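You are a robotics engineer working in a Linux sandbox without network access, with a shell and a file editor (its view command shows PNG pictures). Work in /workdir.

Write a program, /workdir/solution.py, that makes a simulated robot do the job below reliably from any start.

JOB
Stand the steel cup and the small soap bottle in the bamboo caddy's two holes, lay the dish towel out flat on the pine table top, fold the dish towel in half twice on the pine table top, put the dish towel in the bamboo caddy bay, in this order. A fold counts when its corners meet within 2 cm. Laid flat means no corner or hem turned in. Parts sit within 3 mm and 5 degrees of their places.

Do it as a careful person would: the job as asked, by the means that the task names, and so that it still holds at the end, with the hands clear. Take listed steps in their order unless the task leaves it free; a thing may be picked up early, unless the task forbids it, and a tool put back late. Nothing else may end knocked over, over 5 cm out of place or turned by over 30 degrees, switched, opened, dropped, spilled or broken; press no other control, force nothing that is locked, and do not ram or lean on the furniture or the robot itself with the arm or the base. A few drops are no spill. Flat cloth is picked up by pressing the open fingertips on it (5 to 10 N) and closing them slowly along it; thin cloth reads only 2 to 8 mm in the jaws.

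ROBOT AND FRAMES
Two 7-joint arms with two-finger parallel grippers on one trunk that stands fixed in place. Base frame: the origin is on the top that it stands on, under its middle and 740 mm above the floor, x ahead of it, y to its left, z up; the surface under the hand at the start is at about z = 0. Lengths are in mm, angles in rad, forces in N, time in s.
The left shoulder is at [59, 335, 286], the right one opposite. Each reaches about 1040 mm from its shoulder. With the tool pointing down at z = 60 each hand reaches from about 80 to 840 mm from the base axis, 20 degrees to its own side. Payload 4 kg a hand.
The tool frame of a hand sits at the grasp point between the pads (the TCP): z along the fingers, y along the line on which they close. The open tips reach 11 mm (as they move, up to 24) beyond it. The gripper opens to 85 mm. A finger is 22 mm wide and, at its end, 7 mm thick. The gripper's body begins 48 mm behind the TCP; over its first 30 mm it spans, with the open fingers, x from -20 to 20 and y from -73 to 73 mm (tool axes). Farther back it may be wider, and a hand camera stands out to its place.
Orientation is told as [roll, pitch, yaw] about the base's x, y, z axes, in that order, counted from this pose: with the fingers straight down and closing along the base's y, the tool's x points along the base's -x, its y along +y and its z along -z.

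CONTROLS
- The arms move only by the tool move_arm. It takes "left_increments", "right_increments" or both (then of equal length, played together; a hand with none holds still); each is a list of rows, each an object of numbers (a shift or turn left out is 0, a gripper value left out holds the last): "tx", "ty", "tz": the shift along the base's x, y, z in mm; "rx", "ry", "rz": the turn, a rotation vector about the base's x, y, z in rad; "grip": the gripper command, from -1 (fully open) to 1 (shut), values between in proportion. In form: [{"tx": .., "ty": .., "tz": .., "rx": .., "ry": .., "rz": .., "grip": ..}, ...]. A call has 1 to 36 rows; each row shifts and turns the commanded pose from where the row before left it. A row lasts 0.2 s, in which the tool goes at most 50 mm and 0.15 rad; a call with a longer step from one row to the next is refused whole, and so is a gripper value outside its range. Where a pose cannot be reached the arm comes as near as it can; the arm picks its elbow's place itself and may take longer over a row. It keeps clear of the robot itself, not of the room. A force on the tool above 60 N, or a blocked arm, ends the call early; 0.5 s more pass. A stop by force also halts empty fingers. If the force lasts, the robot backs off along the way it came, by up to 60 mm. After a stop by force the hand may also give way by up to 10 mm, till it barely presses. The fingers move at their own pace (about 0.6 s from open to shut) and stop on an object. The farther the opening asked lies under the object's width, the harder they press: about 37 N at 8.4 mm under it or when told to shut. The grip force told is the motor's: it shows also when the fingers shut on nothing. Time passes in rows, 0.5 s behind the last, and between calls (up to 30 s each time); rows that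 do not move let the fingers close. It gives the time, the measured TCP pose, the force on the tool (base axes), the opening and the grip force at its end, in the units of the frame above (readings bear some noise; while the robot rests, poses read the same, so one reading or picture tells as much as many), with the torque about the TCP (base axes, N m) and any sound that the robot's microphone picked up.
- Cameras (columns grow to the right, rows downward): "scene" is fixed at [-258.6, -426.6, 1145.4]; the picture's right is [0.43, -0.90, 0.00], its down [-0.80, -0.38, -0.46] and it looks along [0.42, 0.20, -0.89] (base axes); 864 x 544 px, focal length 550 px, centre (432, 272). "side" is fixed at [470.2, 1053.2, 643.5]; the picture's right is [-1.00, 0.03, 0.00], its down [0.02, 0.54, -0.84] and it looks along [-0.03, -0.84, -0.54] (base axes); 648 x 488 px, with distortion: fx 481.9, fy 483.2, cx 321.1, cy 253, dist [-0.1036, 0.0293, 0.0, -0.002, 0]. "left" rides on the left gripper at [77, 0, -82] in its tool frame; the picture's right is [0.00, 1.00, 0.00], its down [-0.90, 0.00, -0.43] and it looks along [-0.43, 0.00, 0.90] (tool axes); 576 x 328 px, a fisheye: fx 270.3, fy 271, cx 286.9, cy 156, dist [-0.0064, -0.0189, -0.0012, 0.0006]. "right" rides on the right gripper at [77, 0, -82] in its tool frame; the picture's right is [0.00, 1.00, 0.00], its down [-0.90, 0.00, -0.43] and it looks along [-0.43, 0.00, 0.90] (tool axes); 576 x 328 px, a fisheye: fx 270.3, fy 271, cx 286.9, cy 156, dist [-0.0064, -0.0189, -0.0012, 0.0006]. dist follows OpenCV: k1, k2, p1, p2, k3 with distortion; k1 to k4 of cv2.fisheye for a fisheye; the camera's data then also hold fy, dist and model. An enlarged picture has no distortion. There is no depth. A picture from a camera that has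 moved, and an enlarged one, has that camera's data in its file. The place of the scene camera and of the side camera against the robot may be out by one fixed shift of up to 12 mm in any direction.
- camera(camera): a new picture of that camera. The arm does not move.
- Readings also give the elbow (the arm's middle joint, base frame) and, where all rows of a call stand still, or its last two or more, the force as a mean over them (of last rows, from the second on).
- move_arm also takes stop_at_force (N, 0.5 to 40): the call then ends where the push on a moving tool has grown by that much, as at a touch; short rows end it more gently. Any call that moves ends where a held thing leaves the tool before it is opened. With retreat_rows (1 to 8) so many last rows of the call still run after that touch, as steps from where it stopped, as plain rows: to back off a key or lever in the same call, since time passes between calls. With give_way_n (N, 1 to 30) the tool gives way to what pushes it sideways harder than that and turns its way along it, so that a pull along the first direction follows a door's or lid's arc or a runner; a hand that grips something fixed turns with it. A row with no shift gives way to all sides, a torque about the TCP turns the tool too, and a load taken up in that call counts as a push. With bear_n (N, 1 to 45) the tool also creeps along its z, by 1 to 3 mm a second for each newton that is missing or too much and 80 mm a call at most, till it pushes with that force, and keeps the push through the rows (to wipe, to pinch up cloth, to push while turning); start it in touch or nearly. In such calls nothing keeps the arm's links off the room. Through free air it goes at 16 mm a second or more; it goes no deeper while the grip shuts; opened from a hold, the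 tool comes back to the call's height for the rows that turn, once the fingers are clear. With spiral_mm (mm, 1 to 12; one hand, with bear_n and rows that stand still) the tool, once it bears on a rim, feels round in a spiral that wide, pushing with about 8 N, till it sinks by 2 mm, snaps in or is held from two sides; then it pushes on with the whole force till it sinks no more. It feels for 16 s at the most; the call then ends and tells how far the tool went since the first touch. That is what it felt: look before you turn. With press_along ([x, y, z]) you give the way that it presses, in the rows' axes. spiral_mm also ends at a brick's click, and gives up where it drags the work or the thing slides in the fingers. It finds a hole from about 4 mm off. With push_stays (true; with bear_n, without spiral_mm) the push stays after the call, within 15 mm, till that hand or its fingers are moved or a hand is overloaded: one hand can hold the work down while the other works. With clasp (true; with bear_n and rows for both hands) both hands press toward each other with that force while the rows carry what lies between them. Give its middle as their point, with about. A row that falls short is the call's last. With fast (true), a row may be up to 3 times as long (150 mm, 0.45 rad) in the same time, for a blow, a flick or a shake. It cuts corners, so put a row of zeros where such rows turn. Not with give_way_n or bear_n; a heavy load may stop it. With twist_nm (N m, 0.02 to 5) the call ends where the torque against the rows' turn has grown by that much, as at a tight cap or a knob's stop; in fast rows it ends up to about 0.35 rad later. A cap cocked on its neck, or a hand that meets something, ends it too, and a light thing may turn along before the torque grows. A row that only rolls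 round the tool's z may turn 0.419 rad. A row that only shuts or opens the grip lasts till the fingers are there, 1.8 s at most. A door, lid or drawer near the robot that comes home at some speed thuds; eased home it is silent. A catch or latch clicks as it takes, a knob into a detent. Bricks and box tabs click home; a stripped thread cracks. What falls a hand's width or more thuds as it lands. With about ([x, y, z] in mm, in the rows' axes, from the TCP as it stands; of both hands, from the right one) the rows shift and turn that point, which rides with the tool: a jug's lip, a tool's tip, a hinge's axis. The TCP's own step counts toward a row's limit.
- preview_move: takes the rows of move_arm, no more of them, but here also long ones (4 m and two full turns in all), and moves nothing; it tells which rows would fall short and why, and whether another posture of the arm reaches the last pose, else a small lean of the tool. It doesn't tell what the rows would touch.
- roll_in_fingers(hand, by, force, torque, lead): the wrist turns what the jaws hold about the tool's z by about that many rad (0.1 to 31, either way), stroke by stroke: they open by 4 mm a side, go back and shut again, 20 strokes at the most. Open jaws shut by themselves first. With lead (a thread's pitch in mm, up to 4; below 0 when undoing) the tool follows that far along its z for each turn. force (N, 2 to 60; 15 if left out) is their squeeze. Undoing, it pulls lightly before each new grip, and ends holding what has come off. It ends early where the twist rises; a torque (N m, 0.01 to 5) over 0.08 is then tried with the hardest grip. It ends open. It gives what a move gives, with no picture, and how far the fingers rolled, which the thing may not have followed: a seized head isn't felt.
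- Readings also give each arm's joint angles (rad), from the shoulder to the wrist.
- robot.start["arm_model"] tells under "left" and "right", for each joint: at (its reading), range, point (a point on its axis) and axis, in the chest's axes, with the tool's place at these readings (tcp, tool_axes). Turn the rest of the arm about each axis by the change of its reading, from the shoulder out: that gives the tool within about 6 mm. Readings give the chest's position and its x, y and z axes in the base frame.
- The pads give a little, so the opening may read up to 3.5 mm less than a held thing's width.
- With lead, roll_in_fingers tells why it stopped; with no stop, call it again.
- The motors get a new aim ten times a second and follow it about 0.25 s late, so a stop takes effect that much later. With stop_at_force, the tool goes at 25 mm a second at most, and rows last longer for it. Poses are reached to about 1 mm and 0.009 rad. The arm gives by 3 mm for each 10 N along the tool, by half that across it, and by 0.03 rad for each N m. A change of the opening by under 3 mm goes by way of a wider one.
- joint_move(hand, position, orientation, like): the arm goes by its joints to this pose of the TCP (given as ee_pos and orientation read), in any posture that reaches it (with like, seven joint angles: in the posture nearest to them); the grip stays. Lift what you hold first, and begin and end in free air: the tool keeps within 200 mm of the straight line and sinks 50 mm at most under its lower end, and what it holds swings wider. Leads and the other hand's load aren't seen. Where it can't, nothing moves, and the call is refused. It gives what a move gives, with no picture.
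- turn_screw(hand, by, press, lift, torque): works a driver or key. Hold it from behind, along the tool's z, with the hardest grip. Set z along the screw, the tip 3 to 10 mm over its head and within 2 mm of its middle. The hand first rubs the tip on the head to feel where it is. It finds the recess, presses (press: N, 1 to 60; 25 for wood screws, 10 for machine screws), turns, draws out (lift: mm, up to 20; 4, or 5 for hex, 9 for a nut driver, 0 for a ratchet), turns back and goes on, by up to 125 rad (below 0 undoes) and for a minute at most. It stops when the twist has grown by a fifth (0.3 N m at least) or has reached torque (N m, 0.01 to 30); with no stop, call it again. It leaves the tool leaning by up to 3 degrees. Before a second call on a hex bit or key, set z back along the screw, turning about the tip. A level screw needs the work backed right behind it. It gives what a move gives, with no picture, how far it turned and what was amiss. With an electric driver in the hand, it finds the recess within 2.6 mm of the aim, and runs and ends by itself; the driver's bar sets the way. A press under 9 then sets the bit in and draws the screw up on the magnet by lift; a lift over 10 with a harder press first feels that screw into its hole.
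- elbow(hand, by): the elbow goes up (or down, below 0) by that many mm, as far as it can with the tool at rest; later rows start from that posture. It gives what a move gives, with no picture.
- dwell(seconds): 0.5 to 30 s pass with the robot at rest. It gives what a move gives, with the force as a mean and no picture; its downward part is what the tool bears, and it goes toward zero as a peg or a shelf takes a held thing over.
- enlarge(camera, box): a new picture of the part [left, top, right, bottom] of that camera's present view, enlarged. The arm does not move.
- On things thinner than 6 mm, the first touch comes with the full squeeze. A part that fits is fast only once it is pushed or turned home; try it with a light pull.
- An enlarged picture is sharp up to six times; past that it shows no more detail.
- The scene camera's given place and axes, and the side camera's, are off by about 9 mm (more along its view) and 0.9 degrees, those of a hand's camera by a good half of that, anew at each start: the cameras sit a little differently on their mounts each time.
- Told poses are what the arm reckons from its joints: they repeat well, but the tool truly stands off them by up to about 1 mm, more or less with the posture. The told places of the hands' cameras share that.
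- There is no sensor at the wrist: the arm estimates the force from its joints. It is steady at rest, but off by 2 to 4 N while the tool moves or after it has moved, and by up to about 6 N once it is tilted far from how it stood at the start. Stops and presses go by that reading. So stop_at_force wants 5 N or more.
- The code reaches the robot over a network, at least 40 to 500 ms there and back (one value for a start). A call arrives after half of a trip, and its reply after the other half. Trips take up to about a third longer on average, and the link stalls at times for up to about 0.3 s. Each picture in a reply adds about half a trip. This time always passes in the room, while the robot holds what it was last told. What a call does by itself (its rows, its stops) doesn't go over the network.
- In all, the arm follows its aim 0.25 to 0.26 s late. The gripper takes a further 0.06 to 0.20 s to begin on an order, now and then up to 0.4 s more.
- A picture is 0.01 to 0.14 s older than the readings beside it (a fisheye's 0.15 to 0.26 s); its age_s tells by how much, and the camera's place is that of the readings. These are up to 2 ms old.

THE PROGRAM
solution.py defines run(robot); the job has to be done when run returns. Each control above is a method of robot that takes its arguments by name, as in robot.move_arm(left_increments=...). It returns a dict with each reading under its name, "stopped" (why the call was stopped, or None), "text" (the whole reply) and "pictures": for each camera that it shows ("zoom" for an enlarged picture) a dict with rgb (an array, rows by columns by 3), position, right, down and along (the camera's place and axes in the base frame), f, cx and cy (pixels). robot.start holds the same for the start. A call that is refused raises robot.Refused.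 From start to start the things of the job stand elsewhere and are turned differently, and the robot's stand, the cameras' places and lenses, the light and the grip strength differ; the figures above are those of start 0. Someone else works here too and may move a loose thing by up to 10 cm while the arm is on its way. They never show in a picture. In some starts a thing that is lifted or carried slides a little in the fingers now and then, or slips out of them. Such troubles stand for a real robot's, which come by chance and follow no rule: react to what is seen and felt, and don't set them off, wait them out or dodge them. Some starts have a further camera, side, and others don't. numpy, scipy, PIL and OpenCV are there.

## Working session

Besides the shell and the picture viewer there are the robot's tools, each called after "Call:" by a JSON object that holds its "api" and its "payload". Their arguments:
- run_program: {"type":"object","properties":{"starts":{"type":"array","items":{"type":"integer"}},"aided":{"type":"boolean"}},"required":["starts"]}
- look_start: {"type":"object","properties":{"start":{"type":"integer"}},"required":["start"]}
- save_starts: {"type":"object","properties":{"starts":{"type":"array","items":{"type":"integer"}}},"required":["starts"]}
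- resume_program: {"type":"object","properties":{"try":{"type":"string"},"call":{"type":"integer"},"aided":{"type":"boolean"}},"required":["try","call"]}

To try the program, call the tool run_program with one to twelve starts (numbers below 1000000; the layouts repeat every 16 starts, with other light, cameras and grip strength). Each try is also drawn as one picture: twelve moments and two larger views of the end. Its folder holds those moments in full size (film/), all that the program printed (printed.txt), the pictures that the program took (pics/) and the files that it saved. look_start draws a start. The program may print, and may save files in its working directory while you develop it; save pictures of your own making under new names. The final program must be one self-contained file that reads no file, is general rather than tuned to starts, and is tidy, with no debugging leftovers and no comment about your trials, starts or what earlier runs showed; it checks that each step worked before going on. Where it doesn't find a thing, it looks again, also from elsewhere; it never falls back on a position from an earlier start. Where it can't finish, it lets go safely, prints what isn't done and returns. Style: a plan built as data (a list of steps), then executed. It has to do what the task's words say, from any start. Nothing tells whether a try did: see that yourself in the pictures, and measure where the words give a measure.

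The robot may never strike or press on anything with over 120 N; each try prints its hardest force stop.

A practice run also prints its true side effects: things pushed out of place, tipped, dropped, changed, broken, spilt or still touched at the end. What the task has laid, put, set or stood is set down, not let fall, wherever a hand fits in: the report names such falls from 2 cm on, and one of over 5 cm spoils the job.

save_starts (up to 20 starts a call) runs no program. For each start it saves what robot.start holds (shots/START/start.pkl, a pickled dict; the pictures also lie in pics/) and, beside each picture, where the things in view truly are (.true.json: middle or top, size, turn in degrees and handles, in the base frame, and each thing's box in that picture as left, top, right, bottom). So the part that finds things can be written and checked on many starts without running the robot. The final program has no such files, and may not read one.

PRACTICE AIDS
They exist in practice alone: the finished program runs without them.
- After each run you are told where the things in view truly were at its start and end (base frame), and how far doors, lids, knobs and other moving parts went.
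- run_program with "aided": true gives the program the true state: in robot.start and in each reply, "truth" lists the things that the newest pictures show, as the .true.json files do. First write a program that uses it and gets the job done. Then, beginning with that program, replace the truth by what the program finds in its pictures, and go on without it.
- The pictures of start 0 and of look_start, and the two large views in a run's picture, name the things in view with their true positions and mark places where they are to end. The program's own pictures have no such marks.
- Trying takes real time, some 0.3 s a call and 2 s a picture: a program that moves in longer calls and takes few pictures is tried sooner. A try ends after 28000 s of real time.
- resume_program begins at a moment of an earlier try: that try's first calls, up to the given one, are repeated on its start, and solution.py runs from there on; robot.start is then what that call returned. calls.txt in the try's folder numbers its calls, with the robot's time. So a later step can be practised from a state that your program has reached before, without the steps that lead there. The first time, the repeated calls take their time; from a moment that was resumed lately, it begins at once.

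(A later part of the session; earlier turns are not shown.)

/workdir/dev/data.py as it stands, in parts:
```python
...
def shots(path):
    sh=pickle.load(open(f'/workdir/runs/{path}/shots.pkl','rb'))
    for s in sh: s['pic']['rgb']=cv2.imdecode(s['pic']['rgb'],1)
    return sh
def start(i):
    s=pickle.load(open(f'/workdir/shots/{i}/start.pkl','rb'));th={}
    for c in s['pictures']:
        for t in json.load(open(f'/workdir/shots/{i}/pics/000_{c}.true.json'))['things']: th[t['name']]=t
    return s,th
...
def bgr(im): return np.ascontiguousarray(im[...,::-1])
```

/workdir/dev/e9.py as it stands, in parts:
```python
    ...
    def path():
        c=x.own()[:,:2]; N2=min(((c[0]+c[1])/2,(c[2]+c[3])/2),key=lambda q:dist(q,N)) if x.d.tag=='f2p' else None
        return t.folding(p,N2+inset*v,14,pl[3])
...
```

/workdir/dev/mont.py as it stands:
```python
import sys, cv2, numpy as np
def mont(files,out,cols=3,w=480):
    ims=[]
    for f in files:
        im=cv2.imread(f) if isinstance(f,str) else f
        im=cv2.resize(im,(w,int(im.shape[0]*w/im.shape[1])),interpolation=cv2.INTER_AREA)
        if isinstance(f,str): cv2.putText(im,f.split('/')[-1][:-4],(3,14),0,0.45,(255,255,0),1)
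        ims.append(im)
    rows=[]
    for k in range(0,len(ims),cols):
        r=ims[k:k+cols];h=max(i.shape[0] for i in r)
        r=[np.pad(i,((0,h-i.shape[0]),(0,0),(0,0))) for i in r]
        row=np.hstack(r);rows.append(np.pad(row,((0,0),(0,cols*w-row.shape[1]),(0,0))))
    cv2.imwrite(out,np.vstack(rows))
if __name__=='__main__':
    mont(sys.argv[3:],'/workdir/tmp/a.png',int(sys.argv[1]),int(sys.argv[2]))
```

```bash
cd /workdir; cat dev/p2_view.py dev/p3_find.py
```

```text
# ---------------------------------------------------------------- cameras

CAMERA_PLACE = np.array([76.8, 0.0, -81.6])
CAMERA_TILT = 0.4455
CAMERA_AXES = np.array([[0, 1, 0], [-np.cos(CAMERA_TILT), 0, -np.sin(CAMERA_TILT)],
                        [-np.sin(CAMERA_TILT), 0, np.cos(CAMERA_TILT)]])


class View:
    """A picture and its camera; `offset` is the camera's shift and turn on its mount."""

    def __init__(self, picture, offset=None, gap=None):
        self.rgb = np.asarray(picture["rgb"], np.float32)
        self.focal = np.array([picture["f"], picture.get("fy", picture["f"])])
        self.centre = np.array([picture["cx"], picture["cy"]]) - 0.5
        self.model, self.lens = picture.get("model"), picture.get("dist")
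        axes = np.array([picture["right"], picture["down"], picture["along"]], float)
        self.told = np.array(picture["position"], float), Rotation.from_matrix(axes).as_matrix()
        self.gap = gap
        self.mount(np.zeros(6) if offset is None else offset)

    def mount(self, offset):
        position, axes = self.told
        self.position, self.axes = position + offset[:3] @ axes, turn(offset[3:]) @ axes

    def from_tool(self, points):
        position, axes = self.told
        return position + (points - CAMERA_PLACE) @ CAMERA_AXES.T @ axes

    def pixels(self, points):
        local = (points - self.position) @ self.axes.T
        flat = local[..., :2] / np.maximum(local[..., 2:], 1e-3)
        radius = np.maximum(np.linalg.norm(flat, axis=-1, keepdims=True), 1e-9)
        if self.model == "fisheye":
            angle = np.minimum(np.arctan(radius), 1.3)
            flat = flat / radius * angle * np.polyval([*self.lens[::-1], 1], angle ** 2)
            flat = np.where(angle < 1.02, flat, 9.0)
        elif self.model == "radial":
            flat = flat * np.polyval([self.lens[1], self.lens[0], 1], np.minimum(radius, 1.2) ** 2)
        return self.centre + self.focal * flat

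    def rays(self, pixels):
        flat = (np.asarray(pixels, float) - self.centre) / self.focal
        if self.model == "fisheye":
            radius = np.maximum(np.linalg.norm(flat, axis=-1, keepdims=True), 1e-9)
            angle = radius
            for _ in range(5):
                angle = radius / np.polyval([*self.lens[::-1], 1], angle ** 2)
            flat = flat / radius * np.tan(np.minimum(angle, 1.4))
        return unit(np.concatenate([flat, np.ones_like(flat[..., :1])], axis=-1) @ self.axes)

    def on_level(self, pixels, z):
        rays = self.rays(pixels)
        return self.position + rays * (z - self.position[2]) / np.minimum(rays[..., 2:], -1e-3)

    def at_height(self, xy, seen_at, z):
        """Where a point that was taken to be at the height `seen_at` lies if it is at z."""
        share = (self.position[2] - z) / (self.position[2] - seen_at)
        return self.position[:2] + (xy - self.position[:2]) * share

    def free(self):
        """The pixels that the camera's own hand does not hide."""
        mask = np.ones(self.rgb.shape[:2], np.uint8)
        if self.gap is not None:
            half = self.gap / 2
            tip = tip_reach(self.gap)
            for side in (-1, 1):
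                finger = [[x * width, side * (half + y), tip + z] for x in (-1, 1) for width, y, z in
                          ((7, -1, 1), (9.5, 8, 0.5), (12, -1, -6), (12, 9, -5), (12, 16, -18), (12, -1, -42))]
                linkage = [[x, side * y, z] for x in (-22, 18) for y, z in
                           ((half + 1, tip - 36), (half + 30, tip - 34), (75, -60), (6, -75), (75, -80))]
                body = [[x, side * y, z] for x in (-38, 20) for y in (0, 32) for z in (-46, -90)]
                for part in (finger, linkage, body):
                    corners = np.clip(self.pixels(self.from_tool(np.array(part, float))), -3000, 3000)
                    cv2.fillConvexPoly(mask, cv2.convexHull(corners.astype(np.int32)), 0)
        return mask.astype(np.float32)

    def read(self, image, points):
        """The image's values at points of the room; zero outside of it."""
        return read_pixels(image, self.pixels(points))


def read_pixels(image, pixels):
    flat = pixels.reshape(-1, 2).astype(np.float32)
    padded = np.pad(flat, ((0, -len(flat) % 1024), (0, 0))).reshape(-1, 1024, 2)
    values = cv2.remap(image, padded, None, cv2.INTER_LINEAR)
    return values.reshape(-1, *image.shape[2:])[:len(flat)].reshape(pixels.shape[:-1] + image.shape[2:])


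class Grid:
    """A map of the table; rows run along x and columns along y."""

    def __init__(self, low, high, step):
        self.low, self.step = np.array(low, float), step
        self.xy = np.stack(np.meshgrid(*[np.arange(a, b, step) for a, b in zip(low, high)], indexing="ij"), axis=-1)

    def level(self, z):
        return np.concatenate([self.xy, np.full_like(self.xy[..., :1], z)], axis=-1)

    def read(self, image, xy):
        return read_pixels(image, ((xy - self.low) / self.step)[..., ::-1])

    def place(self, index):
        return self.low + np.array(index, float) * self.step

    def peak(self, score):
        index = np.unravel_index(np.argmax(score), score.shape)
        return self.place(index), float(score[index])


def blur(image, sigma):
    return cv2.GaussianBlur(image, (0, 0), sigma)


def ramp(values, low, high):
    return np.clip((values - low) / (high - low), 0, 1).astype(np.float32)


def tints(rgb, sigma=0.8):
    """Per pixel: how yellow and how strong its colour is beside the wood's (0 and 1), and its brightness."""
    logs = np.log(blur(rgb, sigma) + 5)
    green_red, green_blue = logs[..., 1] - logs[..., 0], logs[..., 1] - logs[..., 2]
    wood = (green_red < -0.25) & (green_blue > 0.3) & (green_blue < 0.9) & (logs[..., 0] > 4.3)
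    if wood.mean() < 0.02:
        usual = -0.38, 0.55, 4.7
    else:
        usual = np.median(green_red[wood]), np.median(green_blue[wood]), np.median(logs[..., 1][wood])
    return (green_red - usual[0] + 0.62 * (green_blue - usual[1]),
            (green_blue - green_red) / (usual[1] - usual[0]), np.exp(logs[..., 1] - usual[2]))


def line_points(a, b, count):
    """Points of an edge, and its direction at each."""
    a, b = np.array(a, float), np.array(b, float)
    return np.linspace(a, b, count), np.tile(unit(b - a), (count, 1))


def ring_points(middle, radius, z, count=40):
    around = toward(np.linspace(0, 2 * np.pi, count, endpoint=False)).T
    return np.c_[middle + radius * around, np.full(count, z)], np.c_[-around[:, 1], around[:, 0], np.zeros(count)]


def join(edges):
    return tuple(np.concatenate(part) for part in zip(*edges))


def edge_normals(view, points, tangents):
    pixels = view.pixels(points)
    along = unit(view.pixels(points + 0.5 * tangents) - pixels)
    return pixels, np.stack([-along[..., 1], along[..., 0]], axis=-1)


def fit_edges(view, image, model, start, spreads, reaches, least_step, free=None):
    """Fits a model's edges to steps in an image that fall toward the right of each edge as pictured.

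    Gives the model's figures and the share of its edge points that met such a step.
    """
    figures, share = np.array(start, float), 0.0
    for reach in reaches:
        pixels, normals = edge_normals(view, *model(figures))
        offsets = np.arange(-reach - 1, reach + 1.01, 0.25)
        places = pixels[:, None] + normals[:, None] * offsets[:, None]
        profile = read_pixels(image, places)
        steps = profile[:, :-8] - profile[:, 8:]
        best = np.argmax(steps * (1 - 0.3 * np.abs(offsets[4:-4]) / reach), axis=1)
        window = np.abs(np.arange(steps.shape[1]) - best[:, None]) <= 4
        top = steps[np.arange(len(best)), best]
        weights = np.maximum(steps - 0.6 * top[:, None], 0) * window + 1e-9
        found = pixels + normals * ((weights @ offsets[4:-4]) / weights.sum(axis=1))[:, None]
        visible = read_pixels(np.ones_like(image) if free is None else free, places).min(axis=1) > 0.99
        good = visible & (top > least_step)
        if good.sum() < 8:
            return figures, 0.0

        def misses(trial):
            off = ((view.pixels(model(trial)[0]) - found) * normals).sum(axis=1)
            return np.r_[off[good], (trial - start) / spreads]

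        figures = least_squares(misses, figures, loss="cauchy", f_scale=max(0.5, reach / 5), x_scale=spreads).x
        share = (np.abs(misses(figures)[:good.sum()]) < 1).sum() / max(visible.sum(), len(visible) / 2)
    return figures, share


def pad_outline(gap):
    """The edges of both open finger pads that stand out against the table, in the tool's frame."""
    edges = []
    for side in (-1, 1):
        inner, outer = side * (gap / 2 + 0.3), side * (gap / 2 + 7.5)
        for a, b, count in (([11, outer, -4], [11, outer, 5], 8),
                            ([9.2, outer - side, 10], [9.2, inner + 2 * side, 10], 10),
                            ([5, inner, 11], [-5, inner, 11], 12),
                            ([-11, inner, 3], [-11, inner, -23], 24)):
            edges.append(line_points(*((a, b) if side < 0 else (b, a)), count))
    return join(edges)


def mount_offset(view):
    """How a hand's camera sits on its mount, from where the open fingers show; None if they do not."""
    image = np.log(np.maximum(blur(2 * view.rgb[..., 0] - view.rgb[..., 2], 0.7), 0) + 60)
    points, tangents = pad_outline(view.gap)
    points, tangents = view.from_tool(points), view.from_tool(points + tangents) - view.from_tool(points)
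    view.mount(np.zeros(6))
    shifts = np.array(list(product(np.arange(-15, 15.1, 1.0), repeat=3)))
    scores = []
    for part in np.array_split(shifts, 16):
        pixels, normals = edge_normals(view, points - (part @ view.axes)[:, None], tangents)
        contrast = read_pixels(image, pixels - 2 * normals) - read_pixels(image, pixels + 2 * normals)
        scores.append(np.minimum(contrast, 0.6).mean(axis=1))

    def model(figures):
        view.mount(np.r_[figures[:3], 0, 0, figures[3]])
        return points, tangents

    start = np.r_[shifts[np.argmax(np.concatenate(scores))], 0]
    figures, share = fit_edges(view, image, model, start, np.array([8, 8, 8, 0.01]), (4, 2, 1.5), 0.12)
    return np.r_[figures[:3], 0, 0, figures[3]] if share > 0.7 else None
# ---------------------------------------------------------------- finding the room and the rigid things

TABLE_MAP = (-150, -950), (900, 800)
CADDY_HALF, CADDY_TOP, CADDY_FLOOR = np.array([168.0, 103.0]), 40.0, 6.0
BAY_MIDDLE, BAY_HALF = np.array([36.0, 0.0]), np.array([123.0, 95.0])


@dataclass(frozen=True)
class Vessel:
    """A round thing that belongs in one of the caddy's holes, given in the caddy's axes."""
    name: str
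    radius: float
    height: float
    grip_height: float
    hole: tuple
    hole_radius: float


CUP = Vessel("steel cup", 27.5, 85.0, 70.0, (-128.0, 50.0), 28.5)
BOTTLE = Vessel("soap bottle", 21.0, 118.0, 78.0, (-128.0, -45.0), 22.0)


@dataclass
class Caddy:
    middle: np.ndarray
    yaw: float

    def place(self, local):
        axis = toward(self.yaw)
        return self.middle + np.asarray(local, float) @ np.array([axis, across(axis)])

    def outline(self):
        """The rims of the holes and the edges of the top, each with its darker side on the right."""
        edges = []
        for vessel in (CUP, BOTTLE):
            points, tangents = ring_points(self.place(vessel.hole), vessel.hole_radius, CADDY_TOP)
            edges.append((points, -tangents))
        corners = self.place(CADDY_HALF * [[1, 1], [-1, 1], [-1, -1], [1, -1], [1, 1]])
        for a, b in zip(corners, corners[1:]):
            edges.append(line_points(at(a + 0.03 * (b - a), CADDY_TOP), at(b - 0.03 * (b - a), CADDY_TOP), 20))
        return join(edges)


def wall_shade(yellow, strength):
    return ramp(yellow, 0.12, 0.18) * ramp(strength, 0.6, 0.45)


def find_walls(views):
    """Where the table meets the wall ahead and the wall on the right; None for one that does not show."""
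    grid = Grid(*TABLE_MAP, 4.0)
    ahead, beside = 0, 0
    for view, weight in views:
        yellow, strength, _ = tints(view.rgb)
        wood = view.read(ramp(strength, 0.5, 0.7) * ramp(yellow, 0.2, 0.14) * view.free(), grid.level(0))
        wall = view.read(wall_shade(yellow, strength) * view.free(), grid.level(0))
        for cells in (1, 2, 4, 7):
            ahead = ahead + weight * (np.roll(wood, cells, 0) * np.roll(wall, -cells, 0)).sum(axis=1)
            beside = beside + weight * (np.roll(wood, -cells, 1) * np.roll(wall, cells, 1)).sum(axis=0)
    ahead, beside = ndimage.gaussian_filter1d(ahead, 1), ndimage.gaussian_filter1d(beside, 1)
    corner = grid.place([np.argmax(ahead), np.argmax(beside)])
    return [float(c) if votes.max() > 12 else None for c, votes in zip(corner, (ahead, beside))]


def find_caddy(views):
    """The caddy's rough place from its paler wood and its two dark holes, or None."""
    grid = Grid(*TABLE_MAP, 6.0)
    pale, dark, seen = np.zeros((3,) + grid.xy.shape[:2], np.float32)
    for view in views:
        yellow, strength, bright = tints(view.rgb)
        wood = view.read(ramp(strength, 0.5, 0.65) * ramp(yellow, 0.3, 0.2) * view.free(), grid.level(CADDY_TOP))
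        light = view.read(np.log(bright), grid.level(CADDY_TOP))
        around = blur(light * wood, 4) / (blur(wood, 4) + 1e-3)
        pale += wood * view.read(2 * ramp(yellow, 0.02, 0.07) - 1, grid.level(CADDY_TOP))
        dark += wood * np.clip((around - light) / 0.25, -1, 1)
        seen += wood
    pale, dark = pale / np.maximum(seen, 1), dark / np.maximum(seen, 1)
    offsets = Grid((-222, -222), (223, 223), grid.step).xy
    best = (0.0, None)
    for yaw in np.radians(np.arange(0, 360, 5)):
        local = offsets @ np.array([toward(yaw), across(toward(yaw))]).T
        out = (np.abs(local) - CADDY_HALF).max(axis=-1)
        shape = np.where(out < 0, 0.4 + 0.6 * (out > -30), -1.0 * (out < 30))
        holes = sum(np.linalg.norm(local - v.hole, axis=-1) < v.hole_radius for v in (CUP, BOTTLE))
        score = (cv2.filter2D(pale, -1, shape / np.abs(shape).sum(), borderType=cv2.BORDER_CONSTANT)
                 + cv2.filter2D(dark, -1, 0.5 * holes / holes.sum(), borderType=cv2.BORDER_CONSTANT))
        middle, value = grid.peak(score)
        if value > best[0]:
            best = (value, Caddy(middle, float(wrap(yaw))))
    return best[1] if best[0] > 0.45 else None


def fit_caddy(view, rough):
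    """The caddy's exact place from its edges, or None if they are not where they should be."""
    image = np.log(blur(view.rgb[..., 1], 0.7) + 10)
    figures, share = fit_edges(view, image, lambda f: Caddy(f[:2], f[2]).outline(), np.r_[rough.middle, rough.yaw],
                               np.array([30, 30, 0.2]), (14, 7, 3, 1.5), 0.06, view.free())
    return Caddy(figures[:2], float(figures[2])) if share > 0.55 else None


def disc(radius, step, inner=-1.0):
    reach = np.ceil(radius / step) * step
    away = np.linalg.norm(Grid((-reach, -reach), (reach + 1, reach + 1), step).xy, axis=-1)
    kernel = (away <= radius) & (away > inner)
    return kernel / kernel.sum()


def find_vessel(views, vessel):
    """The rough place of the standing cup or bottle, from the look of its top; None if it does not show."""
    grid = Grid(*TABLE_MAP, 3.0)
    score = 0
    for view in views:
        yellow, strength, bright = tints(view.rgb)
        free, clear = view.free(), 1 - wall_shade(yellow, strength)

        def share(image, z, radius, inner=-1.0):
            return cv2.filter2D(view.read(image * free, grid.level(z)), -1, disc(radius, grid.step, inner))

        if vessel is CUP:
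            steel = ramp(strength, 0.55, 0.35) * clear
            match = (share(steel, vessel.height, 24) * np.sqrt(np.abs(share(ramp(bright, 0.9, 0.65), vessel.height, 24)))
                     * share(1 - steel, vessel.height, 42, 32))
        else:
            amber = ramp(strength - 2 * yellow, 1.4, 1.7)
            match = (share(ramp(bright, 0.5, 0.35) * (1 - amber), vessel.height - 5, 8)
                     * np.minimum(share(amber, 82, 20, 12) / 0.45, 1))
        score = np.maximum(score, match)
    middle, value = grid.peak(blur(score, 1.0))
    return middle if value > 0.45 else None
```

```bash
cd /workdir; cat dev/devlib.py dev/xlib.py dev/e9.py dev/mock.py dev/data.py tmp/tv2.py tmp/m1.py
```

```text
import pickle, time
SQ=[124,0,452,328]
class Dev:
    """wraps robot: keeps truth and logs"""
    def __init__(s,robot):
        s.r=robot; s.start=robot.start; s.Refused=robot.Refused; s.th={}; s.shots=[]; s.log=[]; s.tag=''; s.t=0; s.last=robot.start
        s.note(robot.start)
    def note(s,res):
        for t in res.get('truth') or []: s.th[t['name']]=t
    def __getattr__(s,name):
        f=getattr(s.r,name)
        def g(**kw):
            res=f(**kw); s.note(res)
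            if 'time_s' in res: s.t=res['time_s']; s.last=res
            s.log.append(dict(name=name,kw=kw,tag=s.tag,state={a:b for a,b in res.items() if a not in('pictures','arm_model')}))
            if name in('camera','enlarge'):
                for k,p in res['pictures'].items():
                    q=dict(p); q['rgb']=cv2.imencode('.png',np.ascontiguousarray(p['rgb']))[1]
                    s.shots.append(dict(tag=s.tag,cam=kw['camera'],kind=name,pic=q,truth=res.get('truth'),t=s.t,
                        state={a:b for a,b in s.last.items() if a not in('pictures','text','truth','arm_model')}))
            return res
        return g
    def save(s):
        pickle.dump(s.shots,open('shots.pkl','wb')); pickle.dump(s.log,open('log.pkl','wb'))
def say(b,tag,hands=HANDS):
    r=b.state
    print(tag,'t',r['time_s'],(r['stopped'] or '')[:60],*[f"| {h[0]} {r[h+'_ee_pos']} F{r[h+'_wrist_force']} g{r[h+'_finger_gap']} q{np.round(r[h+'_joint angles'],1).tolist()}" for h in hands],flush=True)

def note(*a):
    with open('notes.txt','a') as f: print(*a,file=f)
class X:
    def __init__(s,robot):
        s.d=d=Dev(robot); s.b=b=Body(d)
        if 'pine table top' not in d.th or 'bamboo caddy' not in d.th or 'dish towel' not in d.th: d.camera(camera='scene'); d.shots.clear()
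        s.T=T=np.array(d.th['pine table top']['top']); b.room=Room(T[0]+390,T[1]-610)
        s.C=T[:2]+[60,-320]; b.room.put('caddy',s.C,40,(168,103)); s.Y=max(T[1]+30,0); s.off={}
    def W(s): return s.d.th['dish towel']
    def own(s): return np.array(s.W()['own_corners'])
    def show(s,tag):
        w=s.W(); c=s.own(); note(tag,int(s.d.t),'|'.join(' '.join(map(str,p)) for p in c.astype(int)),'o',w['lies_open'],'top',int(w['top_z']),'s',*np.linalg.norm(c-np.roll(c,-1,0),axis=1).round().astype(int).tolist())
    def look(s,h,xy,z,tag,headings=(0,0.5,-0.5,1,-1,1.5,-1.5),quiet=False):
        plans=[([Pose(at(xy,z)-grip_frame(hd,l)@[77,0,-82],grip_frame(hd,l),85)],()) for l in (0.44,0.2) for hd in headings]
        p=s.b.choose(h,plans)
        if p is None: raise Trouble('no look')
        s.b.reach(h,p[0]); s.b.move({h:p[0]},rest=1); s.d.tag=tag
        v=View(s.d.enlarge(camera=h,box=SQ)['pictures']['zoom'],gap=s.b.gap(h))
        if s.off.get(h) is None: s.off[h]=mount_offset(v)
        v.mount(s.off[h] if s.off[h] is not None else np.zeros(6))
        if not quiet: s.show(tag)
        return v
    def snap(s,tag,p=None,cam='scene',r=110):
        d=s.d; d.tag=tag
        if cam=='scene':
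            pic=dict(rgb=np.zeros((2,2,3)),f=550,cx=432,cy=272,position=[-258.6,-426.6,1145.4],right=[.43,-.9,0],down=[-.8,-.38,-.46],along=[.42,.2,-.89])
            u=View(pic).pixels(np.array(s.W()['centre'] if p is None else p,float))
            u=np.clip(u,[r,r],[864-r,544-r]); d.enlarge(camera='scene',box=[int(u[0]-r),int(u[1]-r),int(u[0]+r),int(u[1]+r)])
        else: d.camera(camera=cam)
        s.show(tag)
    def pinch_plans(s,h,p,headings,later,gap=40,leans=(0,0.25,-0.25,0.5)):
        for lean in leans:
            for hd in headings:
                R=grip_frame(hd,lean); tip=R@[-np.sign(lean)*8,0,23]
                for lt in later(hd):
                    yield ([Pose(at(p,80)-tip,R,gap),Pose(at(p,0)-tip,R)],[Pose(at(p,60)-tip,R,0)]+lt,hd,lean)
    def pinch(s,h,plan,gap=40,force=7,say=True):
        b=s.b; path,later=plan[:2]; b.reach(h,path,later); low=path[1]
        b.move({h:[low.shifted([0,0,16])]}); b.move({h:[low.shifted([0,0,-8])]},stride=5,stop_at_force=6)
        b.play({h:[{'grip':grip_for(x)} for x in np.linspace(gap-4,0,8)]+[{'grip':1}]*2},bear_n=force,press_along=[0,0,-1])
        if say: print('pinch',h,np.round(plan[2:],2).tolist(),b.pose(h).p.tolist(),'gap',b.gap(h),flush=True)

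def towel_of(x):
    b=x.b; d=x.d
    if 'rgb' not in d.start.get('pictures',{}).get('left',{}): d.start=dict(d.start,pictures={'left':{'rgb':np.zeros((328,576,3))}})
    return Towel(b,Eyes(b),Caddy(x.C,0.),np.array(x.W()['centre'][:2]))
def truth_flat(x):
    c=x.own(); s=np.linalg.norm(c-np.roll(c,-1,0),axis=1)
    return x.W()['lies_open']>=0.96 and min(s[0],s[2])>266 and min(s[1],s[3])>386
def rel(t,hands,way,var):
    b=t.b if hasattr(t,'b') else t.body
    if var==0: t.release(hands)
    elif var==1:
        b.play({h:[{'grip':grip_for(g)} for g in (12,25,40,50)] for h in hands})
        b.move({h:[b.pose(h).shifted(at(30*way,25)),b.pose(h).shifted(at(35*way,70),85)] for h in hands},stride=20)
    else:
        b.play({h:[{'grip':grip_for(g)} for g in (10,20,30,30)] for h in hands})
        b.move({h:[b.pose(h).shifted(at(45*way,3)),b.pose(h).shifted(at(50*way,70),85)] for h in hands},stride=15)
def fold1(x,t,var):
    b=x.b; c=x.own()[:,:2]; far,near=((1,2),(0,3)) if c[1,0]>c[0,0] else ((0,3),(1,2))
    order=(0,1) if c[far[0],1]>c[far[1],1] else (1,0)
    t.park('left'); plans={}
    for h,k in zip(HANDS,order):
        F,N=c[far[k]],c[near[k]]; lo=unit(c[far[1-k]]-F); ln=unit(c[near[1-k]]-N)
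        def ps():
            for p in pinches(h,F+14*lo,unit(N-F)):
                for el in ((0.6,0.3,0,-0.3) if var==1 else (0,-0.3)):
                    yield p,t.folding(p,N+14*ln,10,el),p,el,k
        plans[h]=t.plan(h,ps())
        if plans[h] is None: raise Trouble('fold1 no plan')
    for h in HANDS: t.take(plans[h][2],plans[h][1])
    x.snap('f1p'); c=x.own()[:,:2]
    def paths():
        o={}
        for h in HANDS:
            _,_,p,el,k=plans[h]; N=c[near[k]]; o[h]=t.folding(p,N+14*unit(c[near[1-k]]-N),10,el)
        return o
    print('f1 head',[(round(plans[h][2].heading,1),plans[h][3]) for h in HANDS])
    b.move({h:p[:3] for h,p in paths().items()},stride=20,rest=1)
    x.d.tag='f1v'
    for h in HANDS: t.eyes.picture(h)
    x.show('f1v'); c=x.own()[:,:2]
    b.move({h:p[3:] for h,p in paths().items()},stride=15,rest=1)
    rel(t,HANDS,unit(c[near[0]]-plans['left'][2].hem+c[near[1]]-plans['right'][2].hem),var)
    t.spot=c[list(near)].mean(0)+[70,0]
def fold2(x,t,var,inset):
    b=x.b; c=x.own()[:,:2]; A,B=(c[0]+c[1])/2,(c[2]+c[3])/2
    if A[1]<B[1]: A,B=B,A
    u=unit(B-A); v=across(u); v=v*np.sign(v[0]); A,B=A+inset*v,B+inset*v
    t.park('left')
    for h,F,N in (('right',A,B),('left',B,A),('right',B,A)):
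        def ps():
            for p in pinches(h,F,unit(N-F),36):
                for el in ((0.6,0.3,0) if var==1 else (0,0.3)): yield p,t.folding(p,N,14,el),p,el
        pl=t.plan(h,ps())
        if pl: break
    else: raise Trouble('fold2 no plan')
    p=pl[2]; t.take(p,pl[1]); x.snap('f2p'); print('f2',h,round(p.heading,1),pl[3],np.round(F))
    def path():
        c=x.own()[:,:2]; N2=min(((c[0]+c[1])/2,(c[2]+c[3])/2),key=lambda q:dist(q,N)) if x.d.tag=='f2p' else None
        return t.folding(p,N2+inset*v,14,pl[3])
    pa=path(); b.move({h:pa[:2]},stride=20,rest=1); x.snap('f2m'); b.move({h:pa[2:3]},stride=20,rest=1); x.d.tag='f2v'; t.eyes.picture(h)
    b.move({h:pa[3:]},stride=15,rest=1); rel(t,[h],unit(N-F),var)
    t.spot=(3*N+F)/4+(70-inset)*v
    return unit(N-F)
def stow(x,t,cloth,way,var):
    b=x.b; o=cloth.outline(); mid=cloth.middle(); off=o-mid; o2=o[np.abs(off@across(way))<8]; spine=o2[np.argmin(o2@way)]
    bay=t.caddy.place(BAY_MIDDLE); h='right'; t.park('left'); b.room.things.pop('caddy')
    def ps():
        for p in pinches(h,spine,way,30):
            fr=grip_frame(p.heading+wrap(np.pi-bearing(p.inward))); end=bay+[100-25,0]
            for lean in (0.3,0.6):
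                yield p,[p.lifted(20),tips_at(spine+100*way,130,p.frame()),tips_at(spine+150*way,240,tipped(p.frame(),AHEAD,lean)),tips_at(bay+[-100,0],250,tipped(fr,AHEAD,lean)),
                   tips_at(bay+[-100,0],190,tipped(fr,AHEAD,lean)),tips_at(end+[-25,0],35,fr),tips_at(end,16,fr)],p
    pl=t.plan(h,ps())
    if pl is None: raise Trouble('stow no plan')
    t.take(pl[2],pl[1]); x.snap('sp'); b.move({h:pl[1][:3]},stride=20,rest=2); x.snap('sh'); b.move({h:pl[1][3:4]},stride=25,rest=3); b.move({h:pl[1][4:]},stride=18,rest=1)
    t.release([h],44); x.d.tag='se'; t.eyes.look(h,bay,330); x.show('se'); print('bay',bay)
def run(robot):
    x=X(robot); b=x.b; d=x.d; t=towel_of(x); k=int(x.W()['centre'][0]); var=k%3; inset=(70,45)[k//3%2]; print('var',var,inset)
    t.watch=lambda tag:(x.snap(tag,p=(550,t.middle_y,150),r=140),setattr(d,'tag','w'))
    try:
        for n in range(6):
            d.tag=f's{n}'; cl=t.survey(); x.show(f's{n}'); d.tag=f'w{n}'
            if truth_flat(x): break
            if n==5 or d.t>260: return
            try: t.spread_once(cl)
            except Trouble as e:
                print('trouble',d.t,e); t.let_go()
        print('calls',len(d.log)); d.tag='f1t'; fold1(x,t,var); d.tag='f1'; t.survey(); x.show('f1'); print('calls',len(d.log))
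        d.tag='f2t'; way=fold2(x,t,var,inset); d.tag='f2'; cl=t.survey(330); x.show('f2'); print('calls',len(d.log))
        d.tag='st'; stow(x,t,cl,way,var)
    except Trouble as e: print('TROUBLE',e)
    finally: d.save()
import sys; sys.path.insert(0,'/workdir/dev')
from data import *
exec(open('/workdir/solution.py').read())
class Mock:
    class Refused(Exception): pass
    def __init__(s,i):
        s.start,s.th=start(i); s.start=dict(s.start,truth=list(s.th.values())); s.s={k:v for k,v in s.start.items() if k not in('pictures',)}; s.t=0; s.swings=0
        s.ch={h:Chain(s.start['arm_model'][h],np.array(s.start['chest position'])) for h in HANDS}
        for h in HANDS: s.put(h,np.array([s.s[h+'_joint angles']]))
    def put(s,h,q):
        _,_,p,R=s.ch[h].forward(q); s.s[h+'_joint angles']=q[0].tolist(); s.s[h+'_ee_pos']=p[0].tolist(); s.s[h+'_orientation']=Rotation.from_matrix(R[0]@np.diag([-1.,1,-1])).as_euler('xyz').tolist()
    def out(s,stopped=None): s.s['stopped']=stopped; s.s['time_s']=round(s.t,1); return dict(s.s)
    def move_arm(s,**kw):
        st=None
        for h in HANDS:
            rows=kw.get(h+'_increments') or []; assert len(rows)<=36; q=np.array([s.s[h+'_joint angles']]); _,_,p,R=s.ch[h].forward(q); p,R=p[0],R[0]
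            for r in rows:
                d=np.array([r.get(k,0) for k in('tx','ty','tz','rx','ry','rz')]); assert np.linalg.norm(d[:3])<=50*(3 if kw.get('fast') else 1) and np.linalg.norm(d[3:])<=.15*(3 if kw.get('fast') else 1),d
                p=p+d[:3]; R=turn(d[3:])@R; q,_=s.ch[h].solve(q,Pose(p,R),3)
                if 'grip' in r: s.s[h+'_finger_gap']=max((1-r['grip'])/2*85,2.0)
                if kw.get('stop_at_force') and p[2]+tip_reach(s.s[h+'_finger_gap'])*R[2,2]<0: st='force'; break
            s.put(h,q)
        s.t+=0.2*max(len(kw.get(h+'_increments') or []) for h in HANDS)+0.8
        return s.out(st)
    def joint_move(s,hand,position,orientation,like): s.put(hand,np.array([like])); s.t+=4; s.swings+=1; return s.out()
    def enlarge(s,**kw): return dict(pictures={'zoom':dict(rgb=np.zeros((4,4,3),np.uint8),f=1,cx=0,cy=0,position=[0,0,0],right=[1,0,0],down=[0,1,0],along=[0,0,1])})
    camera=enlarge
def why(b,hand,path,later=()):
    ch=b.chains[hand]; q=ch.postures(path[0])
    if not len(q): print('  no posture'); return
    m=b.rate(hand,q,path,later); k=np.argmax(m); poses=densify([*path,*later]); tr,miss=ch.follow(q[k:k+1],poses); tr=tr[:,0]; g=b.gaps(hand,poses)
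    mid,r=ch.balls(tr,g); room=b.room.clearance(mid,r); i=np.argmin(room)
    per=[b.room.clearance(np.concatenate([mid[i:i+1,[j]*5]],1),r[[j]*5])[0] if j<len(r)-4 else 99 for j in range(len(r))]
    sl=ch.slack(tr); j=np.argmin(sl); jj=np.argmin(np.minimum(tr[j]-ch.low,ch.high-tr[j])-JOINT_MARGINS)
    print(f'  {hand} merit {m[k]:.0f} miss {miss[0]:.1f} room {room[i]:.0f} at {poses[i].p.round()} ball {np.argmin(per)} {mid[i,np.argmin(per)].round()} slack {600*sl[j]:.0f} j{jj+1} at {poses[j].p.round()} mast {ball_gap(mid,r,MAST_BALLS[:,:3],MAST_BALLS[:,3]).min()-10:.0f} other {ball_gap(mid,r,*b.balls(other_hand(hand)))[:len(densify(path))].min()-10:.0f} q0 {q[k].round(1)}')
_choose=Body.choose
def choose(s,hand,plans,enough=20.):
    plans=list(plans); p=_choose(s,hand,plans,enough)
    if p is None:
        ms=[s.best_posture(hand,*pl[:2])[0] for pl in plans]; print()
        for k in np.argsort(ms)[::-1][:2]: why(s,hand,*plans[k][:2])
    return p
Body.choose=choose
import pickle,json,glob,sys,numpy as np,cv2
sys.path.insert(0,'/workdir/dev')
from mont import mont
np.set_printoptions(precision=2,suppress=True,linewidth=200)
def shots(path):
    sh=pickle.load(open(f'/workdir/runs/{path}/shots.pkl','rb'))
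    for s in sh: s['pic']['rgb']=cv2.imdecode(s['pic']['rgb'],1)
    return sh
def start(i):
    s=pickle.load(open(f'/workdir/shots/{i}/start.pkl','rb'));th={}
    for c in s['pictures']:
        for t in json.load(open(f'/workdir/shots/{i}/pics/000_{c}.true.json'))['things']: th[t['name']]=t
    return s,th
def src(*names): return ''.join(open(f'/workdir/dev/{n}.py').read() for n in names)
def bgr(im): return np.ascontiguousarray(im[...,::-1])
exec(open('/workdir/tmp/views.py').read())
# usage: tv2.py cols size half run:tag,tag ...   (first picture of each tag; tag may be an index)
cols,size,half=map(int,sys.argv[1:4]); ims=[]
for a in sys.argv[4:]:
    r,tags=a.split(':'); r=r.replace('.','_start'); sh=shots(r); vs={int(n.split()[1]):(n,v,w) for n,v,w in towel_views([r])}
    for tag in tags.split(','):
        k=int(tag) if tag.isdigit() else next((k for k,s in enumerate(sh) if s['tag']==tag),None)
        if k is None: continue
        if k not in vs or sh[k]['tag'] in('f1v','f2v'):
            im=cv2.resize(bgr(sh[k]['pic']['rgb']),(size,size)); cv2.putText(im,f'{r} {k} {tag}',(4,16),0,.5,(255,255,0),1); ims.append(im); continue
        n,v,w=vs[k]; cl=Cloth([v],room_of(n))
        if cl.area>500: ims.append(draw(n+' '+sh[k]['tag'],v,w,cl,cl.corners(0.2),half,size))
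mont(ims,'/workdir/tmp/a.png',cols,size); print(len(ims))
exec(open('/workdir/dev/mock.py').read())
import builtins,time
mount_offset=lambda v:None
def take(self,pinch,later,*_): self.body.reach(pinch.hand,pinch.approach(),with_rise(later)); self.close_on(pinch)
Towel.take=take
X.show=lambda s,t:None
class FC:
    def __init__(s,c): s.c=np.array(c,float)
    def middle(s): return s.c.mean(0)
    def outline(s): return np.concatenate([np.linspace(a,b,100) for a,b in zip(s.c,np.roll(s.c,-1,0))])
    def corners(s,l): return []
for i in map(int,sys.argv[1:]):
    m=Mock(i); x=X(m); t=towel_of(x); W=x.W(); t0=time.time()
    def setc(c): W['own_corners']=[[*p,1] for p in c]
    def look(z=410): t.park('right'); t.eyes.look('left',t.spot,z); print('t',round(m.t),m.swings,end=' ')
    try:
        print('\n==',i,x.T,t.near_x,t.middle_y); look(); t.pull(FC(x.own()[[0,3,2],:2])); look()
        n,Y=t.near_x,t.middle_y; c=np.array([[n,Y+200],[n+280,Y+200],[n+280,Y-200],[n,Y-200]])
        print(t.lay([Corner(np.array([n+20,Y+230.]),toward(-1.1),toward(0.47),34,1),Corner(np.array([n+160,Y-200.]),toward(2),toward(0.43),34,1)])); look()
        print(t.lay([Corner(c[1],toward(-1.57),toward(3.14),34,1),Corner(c[2],toward(1.57),toward(3.14),34,1)])); look()
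        setc(c); fold1(x,t,i%3); look(); setc(c[[0,0,3,3]]); way=fold2(x,t,i%3,70); look(330)
        s=way[1]*200; stow(x,t,FC([[n,Y],[n+140,Y],[n+140,Y+s],[n,Y+s]]),way,0); print('t',m.t,m.swings,'cpu',time.time()-t0)
    except Trouble as e: print('TROUBLE',e)
```

View /workdir/start0/pics/000_scene.png

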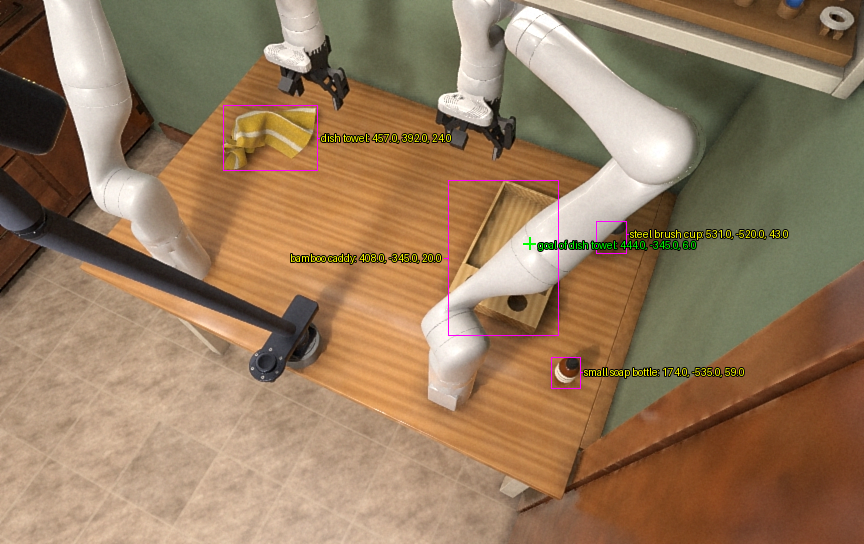

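```bash
cd /workdir; cat > tmp/lay.py <<'E'
import sys; sys.path.insert(0,'dev')
from data import *
for i in range(20):
    s,th=start(i); T=np.array(th['pine table top']['top'])[:2]
    g=lambda n: th.get(n,{})
    print(i,T,'caddy',g('bamboo caddy').get('centre'),g('bamboo caddy').get('turn'),'cup',g('steel brush cup').get('centre'),'bot',g('small soap bottle').get('centre'),list(s['pictures']))
s,th=start(0)
for k,v in th.items(): print(v)
E
python3 tmp/lay.py; ls runs/004_start0; python3 - <<'E'
import sys; sys.path.insert(0,'/workdir/dev')
from data import *
for s in shots('004_start0'): print(s['tag'],s['cam'],s['kind'],np.round(s['pic']['position']),np.round(s['pic']['along'],2))
E
cat dev/e3.py
```

```text
0 [348. -25.] caddy [408.0, -345.0, 20.0] None cup [531.0, -520.0, 43.0] bot [174.0, -535.0, 59.0] ['scene', 'right', 'left', 'side']
1 [ 348. -125.] caddy [408.0, -445.0, 20.0] None cup [255.0, -636.0, 43.0] bot [391.0, -652.0, 59.0] ['scene', 'right', 'left', 'side']
2 [ 348. -125.] caddy [408.0, -445.0, 20.0] None cup [405.0, -625.0, 43.0] bot [73.0, -646.0, 59.0] ['scene', 'right', 'left', 'side']
3 [348. -25.] caddy [408.0, -345.0, 20.0] None cup [450.0, -506.0, 43.0] bot [264.0, -549.0, 59.0] ['scene', 'right', 'left', 'side']
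4 [298.  75.] caddy [358.0, -245.0, 20.0] None cup [207.0, -421.0, 43.0] bot [376.0, -436.0, 59.0] ['scene', 'right', 'left', 'side']
5 [ 348. -125.] caddy [408.0, -445.0, 20.0] None cup [511.0, -624.0, 43.0] bot [326.0, -639.0, 59.0] ['scene', 'right', 'left', 'side']
6 [348. -25.] caddy [408.0, -345.0, 20.0] None cup [312.0, -553.0, 43.0] bot [421.0, -520.0, 59.0] ['scene', 'right', 'left', 'side']
7 [248. -25.] caddy [308.0, -345.0, 20.0] None cup [27.0, -491.0, 43.0] bot [339.0, -553.0, 59.0] ['scene', 'right', 'left', 'side']
8 [348. -25.] caddy [408.0, -345.0, 20.0] None cup [456.0, -514.0, 43.0] bot [241.0, -541.0, 59.0] ['scene', 'right', 'left', 'side']
9 [ 298. -175.] caddy [358.0, -495.0, 20.0] None cup [116.0, -709.0, 43.0] bot [87.0, -630.0, 59.0] ['scene', 'right', 'left', 'side']
10 [348. -25.] caddy [408.0, -345.0, 20.0] None cup [411.0, -551.0, 43.0] bot [249.0, -564.0, 59.0] ['scene', 'right', 'left', 'side']
11 [ 298. -175.] caddy [358.0, -495.0, 20.0] None cup [53.0, -721.0, 43.0] bot [68.0, -603.0, 59.0] ['scene', 'right', 'left', 'side']
12 [348.  75.] caddy [408.0, -245.0, 20.0] None cup [400.0, -443.0, 43.0] bot [196.0, -406.0, 59.0] ['scene', 'right', 'left', 'side']
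13 [ 298. -175.] caddy [358.0, -495.0, 20.0] None cup [180.0, -670.0, 43.0] bot [11.0, -613.0, 59.0] ['scene', 'right', 'left', 'side']
14 [348.  25.] caddy [408.0, -295.0, 20.0] None cup [190.0, -455.0, 43.0] bot [418.0, -464.0, 59.0] ['scene', 'right', 'left', 'side']
15 [348. -25.] caddy [408.0, -345.0, 20.0] None cup [182.0, -513.0, 43.0] bot [444.0, -543.0, 59.0] ['scene', 'right', 'left', 'side']
16 [348. -25.] caddy [408.0, -345.0, 20.0] None cup [531.0, -520.0, 43.0] bot [174.0, -535.0, 59.0] ['scene', 'right', 'left', 'side']
17 [ 348. -125.] caddy [408.0, -445.0, 20.0] None cup [255.0, -636.0, 43.0] bot [391.0, -652.0, 59.0] ['scene', 'right', 'left', 'side']
18 [ 348. -125.] caddy [408.0, -445.0, 20.0] None cup [405.0, -625.0, 43.0] bot [73.0, -646.0, 59.0] ['scene', 'right', 'left', 'side']
19 [348. -25.] caddy [408.0, -345.0, 20.0] None cup [450.0, -506.0, 43.0] bot [264.0, -549.0, 59.0] ['scene', 'right', 'left', 'side']
{'name': 'steel brush cup', 'centre': [531.0, -520.0, 43.0], 'size': [55.0, 55.0, 85.0], 'yaw': -88.0, 'tilt': 0, 'foot_top_z': [0.0, 85.0], 'box': [283, 136, 300, 159]}
{'name': 'small soap bottle', 'centre': [174.0, -535.0, 59.0], 'size': [42.0, 42.0, 118.0], 'yaw': -99.0, 'tilt': 0, 'foot_top_z': [0.0, 118.0], 'box': [386, 127, 400, 162]}
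{'name': 'dish towel', 'centre': [457.0, 392.0, 24.0], 'corners': [[447.0, 458.0, 23.0], [326.0, 427.0, 3.0], [498.0, 270.0, 13.0], [599.0, 332.0, 15.0]], 'top_z': 73.0, 'own_corners': [[326.0, 427.0, 3.0], [436.0, 393.0, 2.0], [599.0, 332.0, 15.0], [430.0, 287.0, 1.0]], 'lies_open': 0.24, 'box': [246, 298, 389, 364]}
{'name': 'pine table top', 'top': [348.0, -25.0, 0.0], 'size': [1180.0, 790.0], 'yaw': -90.0}
{'name': 'bamboo caddy bay', 'top': [444.0, -345.0, 6.0], 'size': [190.0, 246.0], 'yaw': -90.0}
{'name': 'bamboo caddy', 'centre': [408.0, -345.0, 20.0], 'size': [206.0, 336.0, 40.0], 'yaw': -90.0, 'tilt': 0, 'foot_top_z': [0.0, 40.0], 'box': [274, 158, 386, 197]}
calls.txt
film
film.png
pics
printed.txt
shots.pkl
solution.py
towel left camera [456. 393. 369.] [-0.  0. -1.]
towel left enlarge [456. 393. 369.] [-0.  0. -1.]
survey1 right camera [ 430. -396.  370.] [-0.01  0.01 -1.  ]
survey1 right enlarge [ 430. -396.  370.] [-0.01  0.01 -1.  ]
survey2 right camera [ 280. -395.  369.] [-0.01 -0.01 -1.  ]
survey2 right enlarge [ 280. -395.  369.] [-0.01 -0.01 -1.  ]
holes2 right enlarge [ 308. -345.  250.] [-0.   -0.01 -1.  ]
towel2 left enlarge [456. 313. 329.] [-0.    0.01 -1.  ]
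def run(robot):
    d=Dev(robot); b=Body(d); T=np.array(d.th['pine table top']['top']); b.room=Room(T[0]+390,T[1]-610)
    C=np.array(d.th['bamboo caddy']['centre']); W=np.array(d.th['dish towel']['centre'])
    def look(h,xy,z,heading,tag,raw=True,sq=True):
        R=grip_frame(heading,0.44); p=at(xy,z)-R@[77,0,-82]
        pose=Pose(p,R,85); m,q=b.best_posture(h,[pose]); t=d.t
        try: b.reach(h,[pose])
        except Trouble as e: print('TROUBLE',e); return
        print(tag,'merit',round(m),'dt',round(d.t-t,1),'qerr',np.round(np.abs(b.joints(h)[0]-q).max(),2),'perr',round(dist(b.pose(h).p,p),1))
        d.tag=tag
        if raw: d.camera(camera=h)
        if sq: d.enlarge(camera=h,box=SQ)
    try:
        look('left',W[:2],370,0,'towel')
        look('right',(430,b.room.right+240),370,0,'survey1')
        look('right',(280,b.room.right+240),370,0,'survey2')
        look('right',C[:2]-[125,0],220,0.3,'holes',raw=False)
        look('right',C[:2]-[100,0],250,1.4,'holes2',raw=False)
        look('left',W[:2]+[0,-80],330,-0.8,'towel2',raw=False)
    finally: d.save()
```

```bash
cd /workdir; python3 - <<'E'
import sys; sys.path.insert(0,'/workdir/dev')
from data import *
ims=[]
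for r,ks in (('004_start0',(3,5,6)),('004_start9',(3,5,6))):
    sh=shots(r)
    for k in ks: ims.append(bgr(sh[k]['pic']['rgb']))
mont(ims,'tmp/a.png',3,520)
E
ls tmp; cat tmp/views.py
```

```text
a.png
an11.py
b.png
ik.py
kin.py
lay.py
m1.py
m2.py
mo.pkl
offs.pkl
scenes0.png
scenes12.png
scenes16.png
scenes4.png
scenes8.png
show.py
t1.py
t10.py
t11.py
t12.py
t13.py
t14.py
t15.py
t16.py
t17.py
t18.py
t2.py
t3.py
t4.py
t5.py
t6.py
t7.py
t8.py
t9.py
tri.py
tv.py
tv2.py
v.py
views.py
import sys,time,os; sys.path.insert(0,'/workdir/dev')
from data import *
exec(src('p0_head','p1_motion','p2_view','p3_find'))
def towel_views(pats,tags=None):
    out=[]
    cache=pickle.load(open('/workdir/tmp/mo.pkl','rb')) if os.path.exists('/workdir/tmp/mo.pkl') else {}
    for pat in pats:
      for r in sorted(glob.glob('/workdir/runs/'+pat)):
        r=r.split('/')[-1]
        if not os.path.exists(f'/workdir/runs/{r}/shots.pkl'): continue
        for k,s in enumerate(shots(r)):
            if s['cam']=='scene' or s['kind']!='enlarge' or (tags and s['tag'] not in tags): continue
            w=[t for t in s['truth'] or [] if t['name']=='dish towel']
            if not w: continue
            gap=s['state'][s['cam']+'_finger_gap']; key=(r.split('start')[1],s['cam'])
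            if cache.get(key) is None and gap>80: cache[key]=mount_offset(View(s['pic'],gap=gap))
            out.append((f'{r} {k}',View(s['pic'],cache.get(key),gap),w[0]))
    pickle.dump(cache,open('/workdir/tmp/mo.pkl','wb'))
    return out
exec(src('p4_cloth'))
def room_of(name):
    _,th=start(int(name.split('start')[1].split()[0])%16); T=th['pine table top']['top']; return Room(T[0]+390,T[1]-610)
def draw(name,v,w,cl,cs,half=200,size=440):
    c=cl.middle(); G=Grid(c-half,c+half,2*half/size); im=np.clip(bgr(v.read(v.rgb,G.level(2))[::-1,::-1])*1.25,0,255).astype(np.uint8)
    P=lambda p:tuple((size-1-(np.asarray(p)[:2]-G.low)/G.step)[::-1].round().astype(int).tolist())
    cv2.polylines(im,[np.array([P(p) for p in cl.outline()])],True,(255,255,255),1)
    for k,p in enumerate(w['own_corners']): cv2.circle(im,P(p),3,(0,255,0),-1); cv2.putText(im,str(k),P(np.array(p[:2])+[4,-4]),0,.5,(0,255,0),1)
    for k in cs:
        cv2.line(im,P(k.p),P(k.p+40*k.long),(0,0,255),1); cv2.line(im,P(k.p),P(k.p+k.inset*k.short),(255,0,0),2); cv2.putText(im,f'{k.score:.2f}',P(k.p-20*(k.long+k.short)+[0,12]),0,.5,(255,255,0),2)
    cv2.putText(im,name,(4,16),0,.5,(255,255,0),1); return im
```

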